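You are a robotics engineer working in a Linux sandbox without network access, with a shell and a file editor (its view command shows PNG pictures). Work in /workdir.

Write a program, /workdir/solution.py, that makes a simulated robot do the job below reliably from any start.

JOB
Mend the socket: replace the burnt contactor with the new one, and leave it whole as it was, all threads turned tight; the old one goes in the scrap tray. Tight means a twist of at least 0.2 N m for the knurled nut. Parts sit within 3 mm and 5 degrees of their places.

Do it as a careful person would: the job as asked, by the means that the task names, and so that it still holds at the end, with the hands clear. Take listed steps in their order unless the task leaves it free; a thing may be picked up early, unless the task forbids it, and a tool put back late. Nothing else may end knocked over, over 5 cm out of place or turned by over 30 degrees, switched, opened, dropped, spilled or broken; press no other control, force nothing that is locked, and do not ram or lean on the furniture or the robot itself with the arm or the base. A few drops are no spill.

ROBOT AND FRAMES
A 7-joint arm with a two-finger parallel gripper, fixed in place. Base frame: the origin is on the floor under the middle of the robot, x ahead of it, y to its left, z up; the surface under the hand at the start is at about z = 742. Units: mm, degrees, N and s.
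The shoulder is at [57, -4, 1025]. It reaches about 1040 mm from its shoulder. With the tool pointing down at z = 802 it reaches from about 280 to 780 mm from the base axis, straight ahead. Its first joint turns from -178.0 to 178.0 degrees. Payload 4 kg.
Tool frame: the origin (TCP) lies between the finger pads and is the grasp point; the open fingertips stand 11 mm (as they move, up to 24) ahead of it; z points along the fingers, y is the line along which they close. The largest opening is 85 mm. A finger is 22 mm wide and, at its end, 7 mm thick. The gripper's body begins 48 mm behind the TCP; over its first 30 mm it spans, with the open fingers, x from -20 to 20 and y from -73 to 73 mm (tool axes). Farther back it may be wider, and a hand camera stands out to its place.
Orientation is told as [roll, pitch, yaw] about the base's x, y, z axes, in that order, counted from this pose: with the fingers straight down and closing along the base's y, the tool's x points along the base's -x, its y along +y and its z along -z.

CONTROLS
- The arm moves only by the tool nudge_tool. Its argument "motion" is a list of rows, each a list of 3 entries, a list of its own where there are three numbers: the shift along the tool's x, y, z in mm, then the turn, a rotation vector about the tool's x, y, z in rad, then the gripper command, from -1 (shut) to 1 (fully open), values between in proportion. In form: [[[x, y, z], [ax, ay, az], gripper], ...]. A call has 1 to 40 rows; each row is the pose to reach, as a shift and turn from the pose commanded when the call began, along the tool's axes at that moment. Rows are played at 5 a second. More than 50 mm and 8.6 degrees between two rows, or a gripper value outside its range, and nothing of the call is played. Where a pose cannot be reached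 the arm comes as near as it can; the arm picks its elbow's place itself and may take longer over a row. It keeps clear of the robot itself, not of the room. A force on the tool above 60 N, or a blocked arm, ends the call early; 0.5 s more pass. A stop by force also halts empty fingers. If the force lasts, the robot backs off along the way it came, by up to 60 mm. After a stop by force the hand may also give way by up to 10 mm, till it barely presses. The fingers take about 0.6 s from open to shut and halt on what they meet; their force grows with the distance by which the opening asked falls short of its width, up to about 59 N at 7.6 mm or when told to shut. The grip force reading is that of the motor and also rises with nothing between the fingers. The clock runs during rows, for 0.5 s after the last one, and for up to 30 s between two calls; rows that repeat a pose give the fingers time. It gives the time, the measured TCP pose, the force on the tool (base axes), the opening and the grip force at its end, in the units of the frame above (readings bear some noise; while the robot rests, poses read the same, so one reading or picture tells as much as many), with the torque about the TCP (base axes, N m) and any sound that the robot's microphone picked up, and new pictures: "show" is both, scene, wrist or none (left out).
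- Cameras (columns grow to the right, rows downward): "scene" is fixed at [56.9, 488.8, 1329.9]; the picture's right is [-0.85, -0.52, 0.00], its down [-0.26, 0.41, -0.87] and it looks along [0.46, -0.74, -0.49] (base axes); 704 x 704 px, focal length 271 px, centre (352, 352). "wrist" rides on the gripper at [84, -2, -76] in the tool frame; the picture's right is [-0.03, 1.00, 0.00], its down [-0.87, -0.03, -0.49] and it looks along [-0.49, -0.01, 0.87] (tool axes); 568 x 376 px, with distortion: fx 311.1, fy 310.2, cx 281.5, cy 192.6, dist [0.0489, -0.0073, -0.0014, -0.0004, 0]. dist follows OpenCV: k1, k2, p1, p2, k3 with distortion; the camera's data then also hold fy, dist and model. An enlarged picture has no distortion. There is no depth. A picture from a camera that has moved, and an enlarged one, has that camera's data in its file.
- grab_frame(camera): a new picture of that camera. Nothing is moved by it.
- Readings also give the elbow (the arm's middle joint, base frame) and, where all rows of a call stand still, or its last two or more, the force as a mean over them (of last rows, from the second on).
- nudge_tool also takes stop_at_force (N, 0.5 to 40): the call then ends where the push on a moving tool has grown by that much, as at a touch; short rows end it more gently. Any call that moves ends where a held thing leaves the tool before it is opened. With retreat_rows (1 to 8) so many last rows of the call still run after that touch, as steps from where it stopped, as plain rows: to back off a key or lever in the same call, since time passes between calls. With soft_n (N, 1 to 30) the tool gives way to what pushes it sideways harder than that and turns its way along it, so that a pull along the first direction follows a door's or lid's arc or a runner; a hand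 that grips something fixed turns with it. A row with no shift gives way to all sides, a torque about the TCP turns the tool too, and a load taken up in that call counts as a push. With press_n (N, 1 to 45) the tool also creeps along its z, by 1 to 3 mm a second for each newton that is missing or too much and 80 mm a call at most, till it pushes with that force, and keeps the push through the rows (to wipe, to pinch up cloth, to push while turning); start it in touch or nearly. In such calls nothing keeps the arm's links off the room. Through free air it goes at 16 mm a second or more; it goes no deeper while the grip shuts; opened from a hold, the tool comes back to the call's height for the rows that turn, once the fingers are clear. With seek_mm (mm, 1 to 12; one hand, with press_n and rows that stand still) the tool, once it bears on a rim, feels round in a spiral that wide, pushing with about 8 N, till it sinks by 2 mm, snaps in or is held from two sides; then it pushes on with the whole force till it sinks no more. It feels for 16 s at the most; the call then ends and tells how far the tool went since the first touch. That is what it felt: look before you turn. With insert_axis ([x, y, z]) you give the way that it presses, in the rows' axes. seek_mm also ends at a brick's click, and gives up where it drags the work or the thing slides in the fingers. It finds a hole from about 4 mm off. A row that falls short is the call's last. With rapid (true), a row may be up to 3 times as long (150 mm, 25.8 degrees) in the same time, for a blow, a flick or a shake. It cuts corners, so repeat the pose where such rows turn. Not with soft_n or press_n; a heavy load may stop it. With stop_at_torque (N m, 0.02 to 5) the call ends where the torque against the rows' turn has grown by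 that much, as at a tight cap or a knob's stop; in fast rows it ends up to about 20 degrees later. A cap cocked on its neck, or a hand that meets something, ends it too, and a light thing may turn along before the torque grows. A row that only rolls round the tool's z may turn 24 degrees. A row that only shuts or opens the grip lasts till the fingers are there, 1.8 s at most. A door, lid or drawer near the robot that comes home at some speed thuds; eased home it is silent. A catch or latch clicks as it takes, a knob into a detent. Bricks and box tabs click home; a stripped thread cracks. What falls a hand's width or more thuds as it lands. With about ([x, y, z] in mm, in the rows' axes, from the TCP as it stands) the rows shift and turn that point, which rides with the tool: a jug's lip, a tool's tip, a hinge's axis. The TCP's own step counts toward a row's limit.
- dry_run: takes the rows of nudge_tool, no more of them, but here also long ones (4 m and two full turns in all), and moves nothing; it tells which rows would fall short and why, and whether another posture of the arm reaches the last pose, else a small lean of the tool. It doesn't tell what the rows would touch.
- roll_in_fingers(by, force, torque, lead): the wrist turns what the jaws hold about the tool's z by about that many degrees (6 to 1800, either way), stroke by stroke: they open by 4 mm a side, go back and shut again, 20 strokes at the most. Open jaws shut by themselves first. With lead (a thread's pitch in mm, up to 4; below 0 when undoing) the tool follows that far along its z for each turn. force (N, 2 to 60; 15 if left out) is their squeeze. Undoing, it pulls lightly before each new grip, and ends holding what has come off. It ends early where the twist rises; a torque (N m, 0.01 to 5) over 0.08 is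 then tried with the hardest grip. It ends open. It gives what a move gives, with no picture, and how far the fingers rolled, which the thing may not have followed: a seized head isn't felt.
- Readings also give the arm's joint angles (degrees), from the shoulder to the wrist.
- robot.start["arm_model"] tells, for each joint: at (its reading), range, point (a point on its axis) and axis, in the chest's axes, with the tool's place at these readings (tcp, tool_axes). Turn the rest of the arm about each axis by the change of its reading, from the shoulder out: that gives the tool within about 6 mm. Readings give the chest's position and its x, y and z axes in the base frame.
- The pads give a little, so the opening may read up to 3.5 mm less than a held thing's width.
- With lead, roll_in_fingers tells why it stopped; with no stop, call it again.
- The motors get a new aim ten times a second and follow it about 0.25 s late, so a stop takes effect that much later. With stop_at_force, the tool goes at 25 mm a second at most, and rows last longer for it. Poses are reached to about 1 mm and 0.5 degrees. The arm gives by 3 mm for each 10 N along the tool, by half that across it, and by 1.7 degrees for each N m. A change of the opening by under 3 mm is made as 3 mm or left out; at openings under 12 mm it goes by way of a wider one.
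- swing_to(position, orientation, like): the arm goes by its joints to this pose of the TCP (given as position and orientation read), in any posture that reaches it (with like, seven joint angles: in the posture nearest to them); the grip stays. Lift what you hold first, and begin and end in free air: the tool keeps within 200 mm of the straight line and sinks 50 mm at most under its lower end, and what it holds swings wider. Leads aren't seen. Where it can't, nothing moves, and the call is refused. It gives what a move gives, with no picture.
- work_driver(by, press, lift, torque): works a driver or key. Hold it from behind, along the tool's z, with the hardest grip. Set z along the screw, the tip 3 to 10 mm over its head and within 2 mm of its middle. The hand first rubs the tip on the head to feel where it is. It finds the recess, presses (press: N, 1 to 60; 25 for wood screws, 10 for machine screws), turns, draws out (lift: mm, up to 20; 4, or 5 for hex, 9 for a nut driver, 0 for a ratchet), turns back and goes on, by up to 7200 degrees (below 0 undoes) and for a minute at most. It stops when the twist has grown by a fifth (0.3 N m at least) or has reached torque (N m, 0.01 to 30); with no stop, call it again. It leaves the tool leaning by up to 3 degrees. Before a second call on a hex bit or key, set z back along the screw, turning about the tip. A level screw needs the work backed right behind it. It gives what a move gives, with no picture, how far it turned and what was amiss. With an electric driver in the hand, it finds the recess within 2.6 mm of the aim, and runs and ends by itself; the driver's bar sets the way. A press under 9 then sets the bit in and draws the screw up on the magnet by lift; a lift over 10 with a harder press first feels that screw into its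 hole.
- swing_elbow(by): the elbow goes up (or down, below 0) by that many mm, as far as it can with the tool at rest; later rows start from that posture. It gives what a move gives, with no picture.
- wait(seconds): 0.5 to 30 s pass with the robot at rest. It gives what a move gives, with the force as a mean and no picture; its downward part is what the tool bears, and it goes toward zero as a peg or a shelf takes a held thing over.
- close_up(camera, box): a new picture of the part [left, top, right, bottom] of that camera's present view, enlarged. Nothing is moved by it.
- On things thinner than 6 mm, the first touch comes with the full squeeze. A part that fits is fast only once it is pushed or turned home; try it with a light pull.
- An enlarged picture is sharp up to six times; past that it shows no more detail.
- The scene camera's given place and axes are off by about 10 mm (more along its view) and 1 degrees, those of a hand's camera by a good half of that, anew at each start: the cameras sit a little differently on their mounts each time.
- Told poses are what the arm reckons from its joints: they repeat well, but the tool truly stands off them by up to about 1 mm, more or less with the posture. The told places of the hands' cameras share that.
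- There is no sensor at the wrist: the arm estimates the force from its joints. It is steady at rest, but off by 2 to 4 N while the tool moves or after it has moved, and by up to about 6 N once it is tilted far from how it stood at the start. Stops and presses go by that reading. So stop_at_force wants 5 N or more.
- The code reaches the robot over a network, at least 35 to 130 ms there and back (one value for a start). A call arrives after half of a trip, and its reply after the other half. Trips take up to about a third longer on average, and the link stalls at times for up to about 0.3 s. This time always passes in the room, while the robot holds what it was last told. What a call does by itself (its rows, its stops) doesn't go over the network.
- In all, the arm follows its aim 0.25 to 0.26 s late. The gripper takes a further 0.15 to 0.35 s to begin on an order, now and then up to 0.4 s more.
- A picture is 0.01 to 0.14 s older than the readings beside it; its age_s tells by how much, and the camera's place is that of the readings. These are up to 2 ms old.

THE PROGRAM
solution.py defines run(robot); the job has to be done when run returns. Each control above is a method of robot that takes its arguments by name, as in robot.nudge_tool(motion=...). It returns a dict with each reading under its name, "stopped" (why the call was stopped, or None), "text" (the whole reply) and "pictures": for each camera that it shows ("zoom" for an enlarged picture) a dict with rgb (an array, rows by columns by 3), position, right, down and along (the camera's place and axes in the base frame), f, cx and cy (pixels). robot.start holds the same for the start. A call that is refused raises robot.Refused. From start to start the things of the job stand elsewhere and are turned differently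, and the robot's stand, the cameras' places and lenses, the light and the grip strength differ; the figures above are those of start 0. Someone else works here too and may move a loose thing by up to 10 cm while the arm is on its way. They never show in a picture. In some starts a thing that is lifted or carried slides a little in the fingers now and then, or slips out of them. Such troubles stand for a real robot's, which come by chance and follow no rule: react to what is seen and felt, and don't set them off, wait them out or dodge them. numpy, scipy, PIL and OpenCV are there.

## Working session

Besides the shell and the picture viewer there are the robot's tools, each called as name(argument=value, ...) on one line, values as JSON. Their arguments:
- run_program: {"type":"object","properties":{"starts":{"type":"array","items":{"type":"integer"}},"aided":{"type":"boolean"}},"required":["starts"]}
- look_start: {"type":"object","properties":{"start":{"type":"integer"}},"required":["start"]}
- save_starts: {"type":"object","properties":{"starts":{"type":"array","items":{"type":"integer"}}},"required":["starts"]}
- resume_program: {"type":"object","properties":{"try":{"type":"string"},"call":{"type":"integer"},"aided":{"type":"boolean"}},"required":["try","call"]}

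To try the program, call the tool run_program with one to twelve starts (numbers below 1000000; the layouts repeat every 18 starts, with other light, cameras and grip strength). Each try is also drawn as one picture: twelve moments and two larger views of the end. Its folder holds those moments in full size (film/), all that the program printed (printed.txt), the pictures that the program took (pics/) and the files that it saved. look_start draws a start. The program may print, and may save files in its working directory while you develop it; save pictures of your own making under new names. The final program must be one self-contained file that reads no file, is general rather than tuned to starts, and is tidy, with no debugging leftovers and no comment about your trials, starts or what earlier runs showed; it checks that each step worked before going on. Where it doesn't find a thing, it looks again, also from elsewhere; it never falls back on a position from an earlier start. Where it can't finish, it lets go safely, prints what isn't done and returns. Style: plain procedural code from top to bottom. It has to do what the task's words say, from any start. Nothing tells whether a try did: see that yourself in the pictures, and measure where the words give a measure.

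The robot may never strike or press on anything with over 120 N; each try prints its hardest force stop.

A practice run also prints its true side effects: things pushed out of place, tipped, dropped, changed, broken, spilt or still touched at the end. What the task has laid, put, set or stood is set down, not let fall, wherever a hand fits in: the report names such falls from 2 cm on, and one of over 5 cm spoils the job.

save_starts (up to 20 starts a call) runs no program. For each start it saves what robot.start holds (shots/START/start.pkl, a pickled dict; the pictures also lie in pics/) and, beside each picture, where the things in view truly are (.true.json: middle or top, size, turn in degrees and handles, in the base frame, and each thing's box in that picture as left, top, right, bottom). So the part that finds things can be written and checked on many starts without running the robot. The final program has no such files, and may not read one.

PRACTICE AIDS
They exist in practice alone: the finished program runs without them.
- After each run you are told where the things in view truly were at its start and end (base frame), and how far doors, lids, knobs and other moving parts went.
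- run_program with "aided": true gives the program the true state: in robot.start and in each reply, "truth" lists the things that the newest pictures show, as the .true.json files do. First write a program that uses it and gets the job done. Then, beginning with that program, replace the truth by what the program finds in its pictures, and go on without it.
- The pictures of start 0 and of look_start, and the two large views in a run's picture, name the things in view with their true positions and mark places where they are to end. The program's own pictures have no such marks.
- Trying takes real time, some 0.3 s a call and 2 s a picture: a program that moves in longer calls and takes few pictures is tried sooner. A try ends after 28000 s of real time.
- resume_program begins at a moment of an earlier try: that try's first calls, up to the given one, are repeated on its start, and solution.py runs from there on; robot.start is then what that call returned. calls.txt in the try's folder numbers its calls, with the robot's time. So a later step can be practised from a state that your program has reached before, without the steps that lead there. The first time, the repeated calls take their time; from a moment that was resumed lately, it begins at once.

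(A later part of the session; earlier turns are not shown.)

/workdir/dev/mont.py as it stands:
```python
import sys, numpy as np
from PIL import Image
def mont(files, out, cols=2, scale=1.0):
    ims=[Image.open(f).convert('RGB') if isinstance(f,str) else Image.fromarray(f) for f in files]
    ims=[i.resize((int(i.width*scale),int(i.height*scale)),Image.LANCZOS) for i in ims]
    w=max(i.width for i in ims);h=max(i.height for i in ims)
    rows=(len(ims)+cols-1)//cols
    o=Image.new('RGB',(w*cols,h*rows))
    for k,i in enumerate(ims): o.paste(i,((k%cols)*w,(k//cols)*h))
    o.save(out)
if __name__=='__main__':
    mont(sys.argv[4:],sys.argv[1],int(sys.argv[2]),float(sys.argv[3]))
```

```bash
cd /workdir; cut -c1-420 runs/005_start0/printed.txt
```

```text
{'stopped': None, 'text': 'every row is in reach', 'every row is in reach': '', 'truth': [{'name': 'contactor', 'centre': [503.0, -26.0, 755.0], 'size': [53.0, 49.0, 15.0], 'yaw': 178.0, 'tilt': 0, 'foot_top_z': [748.0, 763.0]}, {'name': 'guide frame', 'centre': [603.0, 170.0, 786.0], 'size': [117.0, 53.0, 11.0], 'yaw': -95.0, 'tilt': 0, 'foot_top_z': [780.0, 791.0]}, {'name': 'pusher block', 'centre': [603.0, 170.0,
{'stopped': None, 'text': 'would fall short: row 1 (row 1: joint 4, 7 at its end (1 is at the shoulder); short by 90.0 mm and 0.0 degrees; no clear posture reaches the last pose from here; it does with the tool turned by [0.0, -30.0, 0.0] degrees about the base axes)', 'would fall short': 'row 1 (row 1: joint 4, 7 at its end (1 is at the shoulder); short by 90.0 mm and 0.0 degrees; no clear posture reaches the last p
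clock: 4.8
position: [600.3, 170.3, 899.7]
orientation: [-0.1, 0.0, -95.1]
wrist_force: [-0.1, -0.4, 1.2]
moment: [0.0, -0.27, 0.17]
opening: 85.3
finger_force: 0.0
joint angles: [18.3, 41.8, 1.9, 72.5, -1.4, 65.8, 68.5]
elbow: [328.1, 83.0, 1339.2]
chest position: [0.1, -0.0, 1024.8]
chest axes: [[1.0, 0.0, 0.0], [0.0, 1.0, 0.0], [0.0, 0.0, 1.0]]
dict_keys(['stopped', 'text', 'clock', 'position', 'orientation', 'wrist_force', 'moment', 'opening', 'finger_force', 'joint angles', 'elbow', 'chest position', 'chest axes', 'truth', 'pictures'])
[0. 0. 0.] 1 3 err [ 0.2  0.1 -0.3] [-0.1  0.   0. ] [-0.2, -0.4, 1.1] [0.0, -0.27, 0.16] 6.2
[0. 0. 0.] 1 10 err [ 0.2  0.1 -0.4] [-0.1  0.   0. ] [-0.2, -0.5, 1.2] [0.01, -0.27, 0.17] 8.9
[ 0.  0. -3.] 1 0 err [-0.2  0.2  0.4] [-0.1  0.   0. ] [1.3, -0.2, 1.8] [-0.03, 0.02, 0.03] 9.7
[ 0.  0. -3.] 1 0 err [ 0.   0.3 -0.3] [-0.1  0.   0. ] [1.1, -1.0, 2.2] [0.07, -0.03, -0.02] 10.4
[ 0.  0. -3.] 1 0 err [0.2 0.3 0.4] [-0.1  0.   0. ] [0.8, 0.0, 1.9] [-0.06, -0.23, 0.06] 11.2
[ 0.  0. -3.] 1 0 err [0.1 0.2 0.2] [-0.1  0.   0. ] [1.0, 0.4, 2.0] [-0.07, -0.03, 0.02] 12.0
[ 0.  0. -3.] 1 0 err [-0.1  0.4 -0.5] [-0.2  0.   0. ] [1.7, 0.6, 1.5] [-0.1, 0.11, -0.02] 12.8
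[ 0.  0. -3.] 1 0 err [0.  0.2 0. ] [-0.1  0.   0. ] [1.4, 0.1, 1.9] [0.02, 0.05, 0.06] 13.5
[0. 0. 0.] 1 10 err [0.1 0.3 0.1] [-0.1  0.   0. ] [1.4, 0.2, 1.9] [0.02, 0.05, 0.06] 16.3
[0. 0. 3.] 1 0 err [0.4 0.4 0.7] [-0.1  0.   0. ] [0.4, 0.2, -0.2] [0.07, -0.09, 0.01] 17.0
[0. 0. 3.] 1 0 err [0.5 0.4 0.4] [-0.1  0.   0. ] [0.0, -0.1, -1.3] [0.05, -0.24, -0.04] 17.8
[0. 0. 3.] 1 0 err [ 0.1  0.1 -0.4] [-0.1  0.   0. ] [-0.1, 0.5, -1.5] [-0.09, -0.17, -0.03] 18.6
[0.3 0.  0. ] 1 0 err [-0.2  0.1 -0.5] [-0.1  0.   0. ] [0.0, 0.4, -1.6] [-0.08, -0.17, -0.03] 19.3
[0.3 0.  0. ] 1 0 err [-0.5  0.1 -0.5] [-0.1  0.   0. ] [0.0, 0.2, -1.5] [-0.06, -0.17, -0.03] 20.1
[0.3 0.  0. ] 1 0 err [-0.3 -0.5 -0.3] [-0.1  0.   0. ] [-0.5, 0.5, -0.6] [-0.17, -0.21, -0.04] 20.9
[0.3 0.  0. ] 1 0 err [ 0.7  0.  -0.3] [-0.1  0.   0. ] [-0.7, 0.4, -0.2] [-0.3, -0.18, -0.04] 21.6
[0.3 0.  0. ] 1 0 err [ 0.4  0.  -0.3] [-0.1  0.   0. ] [-0.8, 0.5, -0.2] [-0.31, -0.18, -0.05] 22.4
[0.3 0.  0. ] 1 0 err [ 0.1  0.  -0.2] [-0.1  0.   0. ] [-0.7, 0.4, -0.1] [-0.3, -0.17, -0.04] 23.2
[0.3 0.  0. ] 1 0 err [-0.2  0.  -0.3] [-0.1  0.   0. ] [-0.7, 0.5, -0.1] [-0.31, -0.17, -0.04] 23.9
[0.3 0.  0. ] 1 0 err [-0.5  0.  -0.3] [-0.1  0.   0. ] [-0.6, 0.4, -0.2] [-0.3, -0.17, -0.05] 24.7
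[-0.3  0.   0. ] 1 0 err [-0.2  0.  -0.3] [-0.1  0.   0. ] [-0.6, 0.4, -0.1] [-0.28, -0.17, -0.05] 25.4
[-0.3  0.   0. ] 1 0 err [ 0.1  0.  -0.3] [-0.1  0.   0. ] [-0.6, 0.4, -0.1] [-0.3, -0.17, -0.05] 26.2
[-0.3  0.   0. ] 1 0 err [ 0.4  0.  -0.3] [-0.1  0.   0. ] [-0.7, 0.4, -0.1] [-0.3, -0.19, -0.05] 27.0
[-0.3  0.   0. ] 1 0 err [ 0.7  0.  -0.3] [-0.1  0.   0. ] [-0.7, 0.5, -0.1] [-0.31, -0.18, -0.04] 27.8
[-0.3  0.   0. ] 1 0 err [ 1.   0.  -0.3] [-0.1  0.   0. ] [-0.7, 0.5, -0.1] [-0.31, -0.18, -0.05] 28.5
[-0.3  0.   0. ] 1 0 err [-0.3  0.4 -0.3] [-0.1  0.   0. ] [0.6, 0.2, 0.4] [-0.28, -0.03, -0.03] 29.3
[-0.3  0.   0. ] 1 0 err [ 0.1  0.3 -0.3] [-0.1  0.   0. ] [0.7, 0.2, 0.4] [-0.27, -0.02, -0.04] 30.1
[-0.3  0.   0. ] 1 0 err [ 0.3  0.3 -0.4] [-0.1  0.   0. ] [0.6, 0.1, 0.4] [-0.27, -0.02, -0.04] 30.8
[0.  0.3 0. ] 1 0 err [ 0.3  0.  -0.3] [-0.1  0.   0. ] [0.6, 0.0, 0.3] [-0.25, -0.02, -0.03] 31.6
[0.  0.3 0. ] 1 0 err [ 0.3 -0.3 -0.4] [-0.1  0.   0. ] [0.6, 0.1, 0.4] [-0.26, -0.02, -0.03] 32.3
[0.  0.3 0. ] 1 0 err [-0.3  0.3 -0.3] [-0.1  0.   0. ] [0.7, 0.0, 1.0] [-0.13, -0.08, -0.13] 33.1
[0.  0.3 0. ] 1 0 err [-0.2 -0.   0. ] [-0.1  0.   0. ] [0.8, 0.0, 1.0] [-0.14, -0.08, -0.14] 33.9
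[0.  0.3 0. ] 1 0 err [-0.2 -0.3 -0.1] [-0.1  0.   0. ] [0.9, -0.2, 1.1] [-0.12, -0.06, -0.14] 34.6
[0.  0.3 0. ] 1 0 err [ 0.6 -0.3 -0.4] [-0.1  0.   0. ] [0.7, -0.5, 0.9] [-0.05, -0.08, -0.13] 35.4
[0.  0.3 0. ] 1 0 err [-0.1  0.2 -0.5] [-0.1  0.  -0.1] [0.5, -0.9, 1.7] [-0.02, -0.05, -0.01] 36.3
[0.  0.3 0. ] 1 0 err [-0.1 -0.1 -0.2] [-0.1  0.   0. ] [0.6, -0.9, 1.6] [-0.03, -0.05, -0.01] 37.1
[ 0.  0. -5.] 10 0 err [-0.1 -0.3  0.1] [-0.1  0.   0. ] [-0.3, 0.5, 2.0] [-0.15, -0.16, 0.1] 39.7
[ 0.  0. -5.] 10 0 err [-0.2 -0.1  0.3] [-0.1  0.   0. ] [0.2, 0.3, 3.3] [-0.1, -0.24, 0.15] 42.2
[ 0.  0. -5.] 10 0 err [ 0.1 -0.1 -0.5] [-0.1  0.   0. ] [1.0, 0.7, 3.5] [-0.12, -0.2, 0.2] 44.8
[ 0.  0. -5.] 10 0 err [-0.2 -0.2  0. ] [-0.1  0.   0. ] [1.4, 0.3, 2.4] [-0.19, -0.11, 0.05] 47.4
[ 0.  0. 20.] 1 0 err [-0.1 -0.3 -0.3] [-0.1  0.   0. ] [0.8, -0.5, -0.6] [0.17, -0.15, -0.12] 48.1
[  0.   0. -20.] 4 0 err [ 0.1 -0.  -0.8] [-0.2  0.   0. ] [0.0, -0.3, 2.0] [0.07, -0.29, -0.18] 49.5
[ 0.  0. 20.] 1 0 err [-0.1 -0.1  0. ] [-0.1  0.   0. ] [0.3, -0.1, 0.0] [0.02, -0.18, 0.13] 50.2
[  0.   0. -20.] 4 0 err [0.2 0.1 0. ] [-0.2  0.   0. ] [0.1, 0.3, 2.6] [0.09, -0.26, 0.15] 51.6
[ 0.  0. 20.] 1 0 err [0.4 0.5 0.9] [0. 0. 0.] [0.1, 1.2, -0.9] [-0.25, -0.23, 0.06] 52.4
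[  0.   0. -20.] 4 0 err [ 0.   0.2 -0.3] [-0.2  0.   0. ] [0.3, 0.6, 2.3] [-0.18, -0.19, 0.05] 53.8
[-100.    0.    0.] 3 0 err [0.  0.2 0.5] [0. 0. 0.] [1.3, 0.6, -0.1] [-0.06, -0.08, -0.04] 55.1
[100.   0.   0.] 3 0 err [ 0.5 -0.2 -0.5] [-0.3  0.   0. ] [-0.7, -0.5, 1.6] [0.07, -0.26, 0.04] 56.2
[-100.    0.    0.] 3 0 err [ 1.4 -0.6 -0.1] [-0.1  0.  -0.1] [-0.4, 0.9, 0.9] [-0.11, -0.12, -0.02] 58.1
[100.   0.   0.] 3 0 err [-0.1  0.5 -0.1] [-0.1  0.   0. ] [0.7, 0.3, 0.5] [0.01, -0.18, 0.04] 60.1
[-100.    0.    0.] 3 0 err [ 0.7 -0.2 -0.2] [-0.1  0.  -0.1] [0.5, 0.5, 1.3] [0.01, -0.11, 0.09] 62.0
[100.   0.   0.] 3 0 err [0.3 0.1 0.1] [-0.1  0.   0. ] [-0.1, -0.6, 2.0] [-0.06, -0.12, 0.02] 63.9
```

```bash
cd /workdir && cat > dev/base2.py <<'EOF'
import numpy as np, cv2, pickle
from scipy.spatial.transform import Rotation as Rot
R0 = np.diag([-1.0, 1.0, -1.0])
S = {}
def log(*a):
    with open('log.txt', 'a') as f: print(*a, file=f)
def rot(o):
    return Rot.from_euler('xyz', o, degrees=True).as_matrix() @ R0
def eul(R):
    return Rot.from_matrix(R @ R0).as_euler('xyz', degrees=True)
def down(yaw, tilt=0.0):
    return rot([0, tilt, yaw])
def gcmd(mm):
    return float(np.clip(mm / 85 * 2 - 1, -1, 1))
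def ext(op):
    return float(np.interp(op, [0, 28, 40, 50, 65, 85], [23.8, 23.7, 22.7, 21.0, 17.7, 11.0]))
STD = ('clock','position','orientation','wrist_force','moment','opening','finger_force','chest','elbow','joint','mean force')
def note(r, what=''):
    S['r'] = r
    extra = ' | '.join(l for l in r['text'].split('\n') if not l.startswith(STD))
    log('%6.1f'%r['clock'], what, r['position'], r['orientation'], 'F', r['wrist_force'], 'M', r['moment'], 'op', r['opening'], r['finger_force'], extra)
    return r
def swing(robot, p, R, like=None):
    if like is None: like = S['r']['joint angles']
    S['p'] = np.array(p, float); S['R'] = R
    return note(robot.swing_to(position=[float(v) for v in p], orientation=[float(v) for v in eul(R)], like=[float(v) for v in like]), 'swing')
def move(robot, p=None, R=None, g=None, step=30, astep=8, hold=0, **kw):
    p0, Rr = S['p'], S['R']
    if R is None: R = Rr
    p = p0 if p is None else np.asarray(p, float)
    if g is not None: S['g'] = gcmd(g)
    d = Rr.T @ (p - p0)
    w = Rot.from_matrix(Rr.T @ R).as_rotvec()
    n = int(max(1, np.ceil(np.linalg.norm(d) / step), np.ceil(np.degrees(np.linalg.norm(w)) / astep)))
    n = min(n, 40 - hold)
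    rows = [[list(d * i / n), list(w * i / n), S['g']] for i in range(1, n + 1)]
    rows += [rows[-1]] * hold
    r = note(robot.nudge_tool(motion=rows, **kw), 'move %s' % np.round(p, 1))
    S['p'], S['R'] = p, R
    if r['stopped'] and np.linalg.norm(d) > 0:
        u = (p - p0) / np.linalg.norm(d)
        S['p'] = p0 + u * ((np.array(r['position']) - p0) @ u)
    return r
def up(robot, dz, **kw):
    return move(robot, S['p'] + [0, 0, dz], **kw)
def twist(robot, deg, dz=0.0, per=24, **kw):
    n = int(np.ceil(abs(deg) / per))
    rows = [[[0, 0, -dz * i / n], [0, 0, -np.radians(deg) * i / n], S['g']] for i in range(1, n + 1)]
    r = note(robot.nudge_tool(motion=rows, **kw), 'twist %d' % deg)
    if r['stopped']:
        S['R'] = down(r['orientation'][2]); S['p'] = np.array([S['p'][0], S['p'][1], r['position'][2]])
    else:
        S['R'] = Rot.from_euler('z', deg, degrees=True).as_matrix() @ S['R']; S['p'] = S['p'] + [0, 0, dz]
    return r
def truth(r, name):
    return [x for x in r['truth'] if x['name'] == name]
def snap(robot, tag, box=(0, 0, 568, 376), camera='wrist'):
    r = robot.close_up(camera=camera, box=[int(v) for v in box])
    z = dict(r['pictures']['zoom'])
    S['n'] = S.get('n', 0) + 1
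    z['tcp'] = S['r']['position']; z['ori'] = S['r']['orientation']; z['truth'] = r.get('truth'); z['opening'] = S['r']['opening']
    cv2.imwrite('k%03d_%s.png' % (S['n'], tag), z['rgb'][:, :, ::-1])
    pickle.dump(z, open('k%03d_%s.pkl' % (S['n'], tag), 'wb'))
    return r
EOF
cat dev/base2.py - > solution.py <<'EOF'
def run(robot):
    S['r'] = robot.start; S['g'] = 1
    B = np.array([603., 170.3]); 
    swing(robot, [603, 170, 930], down(-95), like=[15,40,0,80,0,60,70])
    for yaw in (-5, -95, -185, -275):
        twist(robot, ((yaw - eul(S['R'])[2] + 180) % 360) - 180)
        snap(robot, 'cal', (114, 90, 454, 315))
    twist(robot, 180)
    for k, (N, park) in enumerate((([607., 216], [450, 330]), ([599., 124.6], [400, 280]))):
        move(robot, [*N, 900], g=42); snap(robot, 'overnut', (114, 90, 454, 315))
        twist(robot, -200)
        move(robot, [*N, 854 + 1.5 * k], step=15)
        for i in range(12):
            move(robot, g=22)
            if i == 0: snap(robot, 'nutgrip', (190, 190, 390, 322))
            r = twist(robot, 300, dz=0.89 + 2.0, stop_at_torque=0.9)
            if i >= 5:
                r = up(robot, 3, hold=2)
                if r['wrist_force'][2] > -5: break
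                up(robot, -3)
            up(robot, -2)
            move(robot, g=36)
            twist(robot, -((eul(S['R'])[2] + 295) % 360))
        up(robot, 20, step=5)
        twist(robot, 200 - ((eul(S['R'])[2] + 300) % 360) + 5)
        r = snap(robot, 'nutheld', (190, 190, 390, 322)); log(truth(r, 'knurled nut'))
        move(robot, [*park, S['p'][2]]); move(robot, [*park, 790])
        up(robot, -15, step=1, stop_at_force=6)
        move(robot, g=42); up(robot, 50); r = snap(robot, 'nutparked', (114, 90, 454, 315)); log(truth(r, 'knurled nut'))
        move(robot, [*park, 900])
    for name, w, tip, foot, park in (('bridge', 47, 805, 804, [470, 170]), ('pusher', 45, 793, 784, [400, 60]), ('frame', 53, 781, 780, [380, 170])):
        move(robot, [*B, 900], g=w + 14); snap(robot, name + '_over', (114, 90, 454, 315))
        snap(robot, name + '_scene', (225, 395, 285, 455), 'scene')
        move(robot, [*B, tip + ext(w)], step=15); snap(robot, name + '_open', (74, 60, 494, 338))
        move(robot, g=w - 5); snap(robot, name + '_grip', (74, 60, 494, 338))
        move(robot, [*B, tip + ext(w) + 845 - foot], step=2.5, stop_at_force=20); snap(robot, name + '_held', (74, 60, 494, 338))
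        snap(robot, name + '_scene', (225, 385, 285, 445), 'scene')
        move(robot, [*park, S['p'][2]]); move(robot, [*park, tip + ext(w) + 750 - foot])
        up(robot, -15, step=1, stop_at_force=6)
        move(robot, g=w + 14); up(robot, 60); snap(robot, name + '_parked', (114, 90, 454, 315))
        move(robot, [*park, 900])
    move(robot, [*B, 860], g=63); snap(robot, 'burnt_over', (114, 90, 454, 315))
    snap(robot, 'burnt_scene', (225, 395, 285, 455), 'scene')
    move(robot, [*B, 768 + ext(49)], step=15); snap(robot, 'burnt_open', (74, 60, 494, 338))
    move(robot, g=0); snap(robot, 'burnt_grip', (74, 60, 494, 338))
    for i in range(8): up(robot, 2, hold=2)
    up(robot, 60, step=10); snap(robot, 'burnt_held', (74, 60, 494, 338))
    move(robot, [663, -83, S['p'][2]]); twist(robot, -81); snap(robot, 'tray')
    move(robot, [663, -83, 780]); up(robot, -20, step=1, stop_at_force=6)
    move(robot, g=60); up(robot, 120); snap(robot, 'tray'); twist(robot, 81)
    move(robot, [*B, 880], g=85); snap(robot, 'seat', (114, 90, 454, 315)); snap(robot, 'seat', (204, 120, 364, 226))
    snap(robot, 'seat_scene', (225, 395, 285, 455), 'scene')
    twist(robot, 90); snap(robot, 'seat', (114, 90, 454, 315)); snap(robot, 'seat', (204, 120, 364, 226))
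    twist(robot, -90)
EOF
```

```text
(no output)
```

run_program(starts=[0], aided=true)

```text
start 0: the program ran to its end; ended at 361 s after 209 calls; force stops 0; side effects: none; picture: runs/006_start0/film.png
truly, at the start (base frame, mm): contactor middle [503.0, -26.0, 755.0], turned 178.0 degrees; guide frame middle [603.0, 170.0, 786.0], turned -95.0 degrees; pusher block middle [603.0, 170.0, 794.0], turned -95.0 degrees; finned bridge middle [603.0, 170.0, 816.0], turned -95.0 degrees; knurled nut middle [607.0, 216.0, 829.0], turned -95.0 degrees; knurled nut middle [599.0, 125.0, 830.0], turned 46.0 degrees; burnt contactor middle [603.0, 170.0, 773.0], turned -95.0 degrees; scrap top [663.0, -83.0, 746.0], turned -86.0 degrees; scrap tray middle [663.0, -83.0, 756.0], turned -86.0 degrees
truly, at the end (base frame, mm): contactor middle [503.0, -26.0, 755.0], turned 178.0 degrees; guide frame middle [380.0, 170.0, 747.0], turned -95.0 degrees; pusher block middle [401.0, 60.0, 752.0], turned -95.0 degrees; finned bridge middle [470.0, 170.0, 754.0], turned -95.0 degrees; knurled nut middle [450.0, 329.0, 756.0], turned -16.0 degrees; knurled nut middle [400.0, 280.0, 756.0], turned -114.0 degrees; burnt contactor middle [663.0, -83.0, 753.0], turned -176.0 degrees; scrap top [663.0, -83.0, 746.0], turned -86.0 degrees; leaflet middle [885.0, 84.0, 882.0], turned -94.0 degrees; scrap tray middle [663.0, -83.0, 756.0], turned -86.0 degrees
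```

```bash
cd /workdir; ls runs/006_start0 | grep -v pkl | tr '\n' ' '; head -62 runs/006_start0/log.txt | cut -c1-260
```

```text
calls.txt film film.png k001_cal.png k002_cal.png k003_cal.png k004_cal.png k005_overnut.png k006_nutgrip.png k007_nutheld.png k008_nutparked.png k009_overnut.png k010_nutgrip.png k011_nutheld.png k012_nutparked.png k013_bridge_over.png k014_bridge_scene.png k015_bridge_open.png k016_bridge_grip.png k017_bridge_held.png k018_bridge_scene.png k019_bridge_parked.png k020_pusher_over.png k021_pusher_scene.png k022_pusher_open.png k023_pusher_grip.png k024_pusher_held.png k025_pusher_scene.png k026_pusher_parked.png k027_frame_over.png k028_frame_scene.png k029_frame_open.png k030_frame_grip.png k031_frame_held.png k032_frame_scene.png k033_frame_parked.png k034_burnt_over.png k035_burnt_scene.png k036_burnt_open.png k037_burnt_grip.png k038_burnt_held.png k039_tray.png k040_tray.png k041_seat.png k042_seat.png k043_seat_scene.png k044_seat.png k045_seat.png log.txt pics printed.txt solution.py    4.5 swing [603.7, 169.9, 930.3] [-0.1, 0.2, -95.1] F [-0.7, -1.3, 0.8] M [0.08, -0.28, 0.02] op 85.3 0.0 
   6.2 twist 90 [603.2, 169.7, 930.4] [0.1, -0.2, -4.6] F [0.2, -0.5, 0.3] M [0.15, -0.19, -0.09] op 85.3 0.1 
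   8.0 twist -89 [602.8, 170.3, 930.6] [-0.1, 0.1, -95.3] F [0.9, 0.8, 0.9] M [-0.18, 0.02, 0.08] op 85.3 0.1 
   9.9 twist -90 [603.2, 170.8, 930.4] [0.0, -0.1, 174.9] F [0.7, -0.8, 1.0] M [0.2, 0.05, -0.12] op 85.3 0.0 
  12.0 twist -90 [602.7, 170.3, 930.1] [0.0, 0.0, 84.6] F [-0.2, -0.3, 0.5] M [0.07, -0.19, 0.22] op 85.3 0.1 
  15.1 twist 180 [602.7, 169.5, 930.8] [0.1, -0.1, -94.9] F [0.2, 1.0, -0.3] M [-0.28, -0.25, 0.0] op 85.3 0.1 
  16.6 move [607. 216. 900.] [606.7, 215.6, 900.1] [-0.1, 0.0, -94.9] F [0.9, -0.8, 0.8] M [0.1, -0.11, -0.22] op 42.4 0.1 
  20.1 twist -200 [606.9, 215.7, 900.6] [-0.1, 0.0, 64.7] F [0.4, -0.4, 1.4] M [-0.05, -0.18, 0.13] op 42.4 0.0 
  21.4 move [607. 216. 854.] [607.1, 215.6, 853.3] [0.1, 0.0, 65.0] F [1.0, 0.5, 2.5] M [-0.12, 0.16, 0.05] op 42.4 0.1 
  23.3 move [607. 216. 854.] [607.3, 215.7, 854.4] [0.0, 0.0, 64.9] F [1.0, 0.6, 1.6] M [-0.14, 0.02, 0.03] op 28.4 34.0 
  28.3 twist 300 [607.4, 215.9, 855.1] [0.0, 0.0, 5.1] F [0.1, 1.5, -3.4] M [-0.16, -0.11, 0.08] op 28.4 34.7 
  29.1 move [607.  216.  854.9] [607.4, 215.9, 855.0] [0.0, 0.0, 5.0] F [-0.3, 0.5, 0.7] M [-0.16, -0.08, 0.07] op 28.4 34.2 
  30.3 move [607.  216.  854.9] [607.5, 215.9, 855.3] [0.0, 0.0, 5.0] F [0.5, 0.0, 0.7] M [-0.17, -0.15, 0.09] op 36.0 0.1 
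  35.4 twist -300 [606.9, 216.3, 855.4] [-0.2, -0.2, 64.9] F [0.4, -0.5, 1.4] M [0.06, -0.18, 0.07] op 36.0 0.0 
  36.5 move [607.  216.  854.9] [607.7, 216.1, 855.0] [-0.2, -0.2, 64.9] F [1.1, -0.6, 1.7] M [0.12, -0.11, 0.1] op 28.0 34.2 
  41.4 twist 300 [607.6, 215.8, 855.7] [-0.1, -0.2, 5.3] F [-0.3, 0.9, -1.6] M [-0.19, -0.23, 0.08] op 28.0 34.6 
  42.2 move [607.  216.  855.8] [607.6, 215.8, 855.7] [-0.1, -0.2, 5.2] F [-0.8, 0.3, 1.3] M [-0.18, -0.19, 0.09] op 28.0 34.2 
  43.4 move [607.  216.  855.8] [607.6, 215.8, 855.9] [-0.1, -0.2, 5.1] F [-0.1, 0.8, 1.7] M [-0.13, -0.28, 0.08] op 36.0 0.1 
  48.2 twist -300 [607.2, 216.1, 855.9] [-0.1, -0.2, 64.6] F [0.2, -0.5, 1.2] M [0.09, -0.16, -0.02] op 36.0 0.0 
  49.4 move [607.  216.  855.8] [607.5, 216.0, 855.5] [-0.1, -0.1, 65.1] F [0.8, -1.0, 0.4] M [0.11, -0.11, -0.06] op 28.0 34.9 
  54.3 twist 300 [607.7, 216.1, 856.5] [-0.1, -0.2, 4.9] F [0.2, -0.2, -3.5] M [0.08, -0.01, -0.13] op 28.0 34.0 
  55.0 move [607.  216.  856.7] [607.7, 216.1, 856.5] [-0.1, -0.2, 5.0] F [-0.4, -0.3, 0.8] M [0.07, 0.0, -0.11] op 28.0 33.9 
  56.7 move [607.  216.  856.7] [607.0, 215.8, 857.0] [-0.1, -0.2, 4.9] F [0.9, -0.2, -0.1] M [0.11, 0.06, -0.16] op 36.0 0.1 
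  61.6 twist -300 [606.8, 216.2, 857.4] [0.1, 0.1, 64.8] F [-0.2, 0.2, 0.8] M [-0.06, -0.25, 0.01] op 36.0 0.0 
  62.8 move [607.  216.  856.7] [607.5, 215.8, 857.0] [0.0, 0.2, 64.9] F [0.2, 0.0, 0.4] M [0.0, -0.31, 0.14] op 28.4 35.0 
  67.8 twist 300 [607.4, 215.8, 858.1] [0.1, -0.1, 5.1] F [-0.5, 2.0, -5.8] M [-0.11, -0.17, 0.07] op 28.4 35.0 
  68.6 move [607.  216.  857.6] [607.4, 215.9, 858.0] [0.0, -0.1, 5.1] F [-0.5, 1.3, 0.2] M [-0.12, -0.12, 0.1] op 28.4 34.2 
  69.8 move [607.  216.  857.6] [607.5, 215.9, 858.3] [0.0, -0.1, 5.1] F [0.4, 1.6, 0.2] M [-0.18, -0.14, 0.14] op 36.0 0.0 
  74.7 twist -300 [607.6, 216.2, 857.1] [-0.1, 0.0, 64.7] F [-0.5, -0.1, 1.8] M [-0.02, -0.38, 0.0] op 36.0 0.1 
  75.7 move [607.  216.  857.6] [607.4, 215.7, 858.2] [-0.1, 0.0, 65.2] F [0.1, 0.2, 1.8] M [-0.15, -0.4, -0.16] op 28.0 35.0 
  80.5 twist 300 [607.4, 216.0, 858.8] [0.0, 0.0, 5.2] F [0.1, 0.8, -4.4] M [0.02, -0.21, 0.08] op 28.0 34.3 
  81.3 move [607.  216.  858.4] [607.4, 216.0, 858.8] [-0.1, 0.0, 5.1] F [-0.6, 0.2, 0.9] M [0.03, -0.17, 0.08] op 28.0 35.1 
  82.8 move [607.  216.  858.4] [607.5, 216.0, 858.8] [-0.1, 0.0, 5.1] F [0.2, 0.4, 0.6] M [0.02, -0.24, 0.03] op 36.0 0.0 
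  87.8 twist -300 [606.8, 216.9, 858.7] [0.0, 0.0, 65.1] F [0.5, 0.3, 1.7] M [-0.07, -0.08, 0.06] op 36.0 0.1 
  89.0 move [607.  216.  858.4] [607.5, 216.1, 858.3] [-0.1, -0.1, 64.9] F [0.2, 0.5, 0.9] M [-0.26, -0.35, 0.06] op 28.0 34.5 
  93.9 twist 300 [607.6, 215.7, 859.3] [0.0, -0.1, 5.2] F [0.2, -0.4, -4.6] M [-0.12, -0.24, 0.08] op 28.0 34.7 
  95.1 move [607.  216.  864.3] [607.6, 215.7, 859.3] [0.0, -0.2, 5.0] F [3.2, 1.2, -9.6] M [0.12, -0.2, -0.08] op 28.0 34.5 
  95.8 move [607.  216.  861.3] [607.6, 215.7, 859.3] [0.0, -0.2, 5.0] F [2.4, 0.6, -5.3] M [0.11, -0.17, -0.07] op 28.0 34.1 
  96.6 move [607.  216.  859.3] [607.6, 215.7, 859.3] [0.0, -0.2, 5.0] F [2.2, 0.5, 0.3] M [0.11, -0.14, -0.07] op 28.0 34.9 
  97.8 move [607.  216.  859.3] [607.2, 215.9, 859.9] [0.0, -0.2, 5.0] F [-0.1, -0.5, 0.3] M [0.1, -0.14, -0.23] op 36.0 0.1 
 102.7 twist -300 [607.1, 216.0, 859.8] [-0.1, -0.2, 64.9] F [0.1, 0.5, 0.3] M [-0.12, -0.21, -0.03] op 36.0 0.1 
 103.8 move [607.  216.  859.3] [607.4, 215.7, 859.6] [-0.1, -0.2, 65.0] F [0.8, 0.4, 0.1] M [-0.23, -0.18, -0.03] op 28.4 34.9 
 108.7 twist 300 [607.4, 215.9, 860.4] [0.0, -0.1, 5.0] F [-0.4, 0.6, -5.5] M [0.0, -0.19, -0.1] op 28.4 34.7 
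 109.8 move [607.  216.  865.2] [607.4, 215.9, 860.4] [-0.1, 0.0, 5.0] F [0.4, 0.6, -13.4] M [0.03, -0.21, -0.05] op 28.4 34.6 
 110.6 move [607.  216.  862.2] [607.4, 215.9, 860.4] [-0.1, -0.1, 5.0] F [-1.1, -0.5, -7.5] M [0.01, -0.15, -0.04] op 28.4 34.6 
 111.4 move [607.  216.  860.2] [607.4, 215.9, 860.4] [-0.1, -0.1, 5.0] F [-1.6, -0.8, 0.1] M [-0.01, -0.16, -0.05] op 28.4 35.2 
 112.9 move [607.  216.  860.2] [607.1, 216.1, 860.5] [-0.1, -0.1, 5.0] F [0.1, -0.2, 0.1] M [-0.01, -0.21, -0.12] op 36.0 0.0 
 118.0 twist -300 [607.0, 216.1, 860.0] [0.0, -0.1, 64.8] F [-0.3, 0.7, 1.5] M [0.01, -0.26, 0.05] op 36.0 0.1 
 119.2 move [607.  216.  860.2] [607.4, 215.8, 859.9] [0.0, -0.1, 64.8] F [0.1, 0.7, 1.5] M [-0.01, -0.27, 0.07] op 28.0 34.8 
 124.1 twist 300 [607.7, 215.8, 860.8] [0.0, -0.1, 4.9] F [-0.3, 1.0, -4.7] M [-0.04, -0.19, -0.03] op 28.0 34.6 
 125.3 move [607.  216.  866.1] [607.7, 215.8, 860.8] [0.0, 0.0, 4.9] F [0.6, 0.7, -12.2] M [-0.02, -0.23, -0.01] op 28.0 34.9 
 126.0 move [607.  216.  863.1] [607.7, 215.8, 860.8] [0.0, 0.0, 4.9] F [-0.3, -0.1, -8.6] M [-0.04, -0.19, -0.02] op 28.0 34.4 
 127.5 move [607.  216.  861.1] [607.7, 215.8, 860.8] [0.0, -0.1, 4.9] F [-0.3, 0.0, -0.2] M [-0.07, -0.18, -0.03] op 28.0 33.9 
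 129.4 move [607.  216.  861.1] [607.2, 215.6, 861.1] [0.0, 0.0, 4.9] F [1.1, 0.0, 1.0] M [0.06, 0.11, 0.01] op 36.0 0.0 
 134.3 twist -300 [607.2, 216.1, 861.3] [-0.1, -0.2, 64.8] F [-0.1, -0.1, 0.4] M [0.05, -0.16, 0.24] op 36.0 0.0 
 135.5 move [607.  216.  861.1] [607.5, 215.6, 860.7] [-0.1, -0.2, 64.9] F [-0.1, -0.2, 1.1] M [-0.03, -0.22, 0.18] op 28.0 34.6 
 140.4 twist 300 [607.2, 215.5, 863.5] [0.1, 0.0, 4.9] F [0.4, 0.2, 0.9] M [0.05, -0.19, 0.04] op 28.0 35.2 
 141.6 move [607. 216. 867.] [606.8, 216.0, 867.2] [0.1, 0.0, 4.9] F [-0.3, 0.6, -1.0] M [0.08, -0.41, -0.16] op 28.0 34.7 
 143.0 move [607. 216. 887.] [606.9, 215.9, 886.7] [0.2, 0.0, 5.0] F [-0.3, -0.4, -2.6] M [-0.12, -0.2, -0.17] op 28.0 34.2 
 144.8 twist -100 [607.3, 216.3, 887.8] [0.2, 0.3, -95.1] F [1.0, 0.2, -1.0] M [0.08, -0.21, -0.07] op 28.0 34.4 
[{'name': 'knurled nut', 'centre': [607.0, 217.0, 859.0], 'size': [28.0, 28.0, 29.0], 'yaw': -16.0, 'tilt': 1, 'foot_top_z': [845.0, 874.0]}, {'name': 'knurled nut', 'centre': [599.0, 125.0, 830.0], 'size': [28.0, 28.0, 29.0], 'yaw': 46.0, 'tilt': 0, 'foot_top
 146.8 move [450. 330. 887.] [449.9, 329.6, 887.0] [0.2, -0.1, -95.0] F [-0.1, -0.2, -0.7] M [-0.02, -0.18, -0.05] op 28.0 34.6 
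```

```bash
cd /workdir && cd runs/006_start0; grep -n "603.  170.3" log.txt | tail -32 | cut -c1-160; python3 ../../dev/mont.py ../../pics/m.png 3 0.9 k013*.png k016*.png k017*.png k020*.png k023*.png k024*.png k027*.png k030*.png k031*.png k034*.png k037*.png k038*.png;  python3 ../../dev/mont.py ../../pics/m2.png 3 0.9 k006*.png k007*.png k008*.png k041*.png k042*.png k045*.png k019*.png k026*.png k033*.png; python3 ../../dev/mont.py ../../pics/m3.png 3 0.7 k018*.png k028*.png k043*.png
```

```text
117: 263.7 move [603.  170.3 900. ] [603.1, 170.4, 899.9] [-0.1, -0.1, -94.8] F [-0.5, 0.2, 0.3] M [-0.01, -0.28, 0.04] op 61.2 0.0 
118: 265.6 move [603.  170.3 826.5] [602.7, 170.8, 826.2] [-0.1, -0.1, -94.8] F [0.4, 0.3, 3.0] M [-0.11, -0.23, 0.05] op 61.2 0.0 
119: 266.9 move [603.  170.3 826.5] [603.0, 170.4, 826.6] [0.0, -0.1, -94.8] F [0.4, 0.4, 1.7] M [-0.06, -0.23, 0.06] op 47.2 34.6 
120: 271.0 move [603.  170.3 867.5] [603.1, 170.6, 867.5] [0.0, -0.1, -94.8] F [0.4, 0.5, -5.1] M [-0.08, -0.21, -0.22] op 47.2 34.3 
127: 282.0 move [603.  170.3 900. ] [602.9, 170.4, 899.6] [-0.1, 0.0, -94.9] F [-0.9, 0.4, -0.2] M [0.03, -0.16, 0.15] op 58.4 0.1 
128: 283.9 move [603.  170.3 814.8] [603.2, 169.7, 815.1] [0.0, 0.0, -94.9] F [0.4, 1.0, 1.8] M [-0.12, -0.09, 0.08] op 58.4 0.1 
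129: 285.2 move [603.  170.3 814.8] [603.0, 169.9, 815.2] [0.0, 0.0, -94.8] F [0.3, 1.0, 1.9] M [-0.04, 0.02, 0.08] op 44.8 28.3 
130: 290.8 move [603.  170.3 875.8] [602.8, 170.7, 876.6] [0.1, 0.0, -94.9] F [0.6, 0.2, -1.3] M [-0.17, -0.15, 0.05] op 44.8 28.5 
137: 304.5 move [603.  170.3 900. ] [602.7, 170.8, 899.0] [-0.1, -0.1, -94.8] F [-0.6, -0.7, 0.9] M [0.0, -0.37, 0.2] op 66.8 0.2 
138: 306.7 move [603.  170.3 801.3] [602.6, 170.2, 800.9] [0.1, -0.1, -94.9] F [0.3, -0.4, 1.0] M [0.07, -0.12, -0.07] op 66.8 0.0 
139: 308.0 move [603.  170.3 801.3] [603.4, 170.8, 801.2] [0.0, 0.0, -94.9] F [0.3, -0.3, 0.8] M [0.0, -0.02, 0.12] op 53.2 29.3 
140: 314.0 move [603.  170.3 866.3] [603.1, 170.3, 866.0] [0.1, 0.0, -94.8] F [0.4, 0.6, -1.9] M [0.02, -0.1, 0.03] op 53.2 29.1 
147: 326.3 move [603.  170.3 860. ] [603.3, 170.3, 860.2] [0.0, 0.0, -94.9] F [-1.2, 0.6, 0.4] M [0.08, -0.36, -0.03] op 63.6 0.0 
148: 328.1 move [603.  170.3 789.2] [602.7, 171.0, 788.7] [0.1, 0.0, -94.9] F [0.5, -0.5, 0.8] M [0.08, -0.3, 0.01] op 63.6 0.1 
149: 330.0 move [603.  170.3 789.2] [603.0, 170.5, 789.2] [0.1, 0.0, -94.8] F [-0.6, 0.1, 0.5] M [0.07, -0.34, -0.08] op 49.1 58.5 
150: 331.3 move [603.  170.3 791.2] [603.2, 170.2, 791.2] [0.1, 0.1, -94.8] F [-0.2, -0.2, -0.8] M [0.09, -0.24, -0.1] op 49.1 58.5 
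151: 332.4 move [603.  170.3 793.2] [603.2, 170.5, 793.0] [0.1, 0.1, -94.8] F [-0.2, -0.6, -0.9] M [0.1, -0.27, -0.1] op 49.1 57.7 
152: 333.6 move [603.  170.3 795.2] [603.1, 170.3, 794.9] [0.1, 0.1, -94.8] F [0.4, 0.1, -0.7] M [0.0, -0.16, -0.05] op 49.1 58.8 
153: 334.8 move [603.  170.3 797.2] [602.9, 170.4, 797.4] [0.1, 0.1, -94.8] F [0.9, -0.3, -1.1] M [0.14, -0.1, -0.01] op 49.1 58.6 
154: 335.9 move [603.  170.3 799.2] [603.2, 170.5, 799.2] [0.1, 0.1, -94.8] F [0.6, 0.0, -1.7] M [0.0, -0.18, 0.06] op 49.1 58.5 
155: 337.1 move [603.  170.3 801.2] [603.2, 170.5, 800.9] [0.1, 0.0, -94.8] F [0.7, 0.5, -1.4] M [-0.12, -0.1, -0.01] op 49.1 58.9 
156: 338.3 move [603.  170.3 803.2] [603.0, 170.1, 802.9] [0.1, 0.0, -94.8] F [-0.1, 0.1, -1.1] M [0.02, -0.22, 0.05] op 49.1 58.1 
157: 339.4 move [603.  170.3 805.2] [603.1, 170.1, 804.7] [0.1, 0.1, -94.8] F [-0.2, 0.2, -1.8] M [-0.06, -0.15, -0.14] op 49.1 58.7 
158: 341.2 move [603.  170.3 865.2] [602.6, 170.2, 865.7] [0.1, 0.1, -94.8] F [0.4, 0.9, -1.7] M [-0.14, -0.18, 0.05] op 49.1 58.5 
166: 357.3 move [603.  170.3 880. ] [602.8, 170.1, 879.7] [0.1, -0.1, -95.0] F [-0.1, -0.7, 0.8] M [0.03, -0.21, 0.02] op 85.3 0.1 
```

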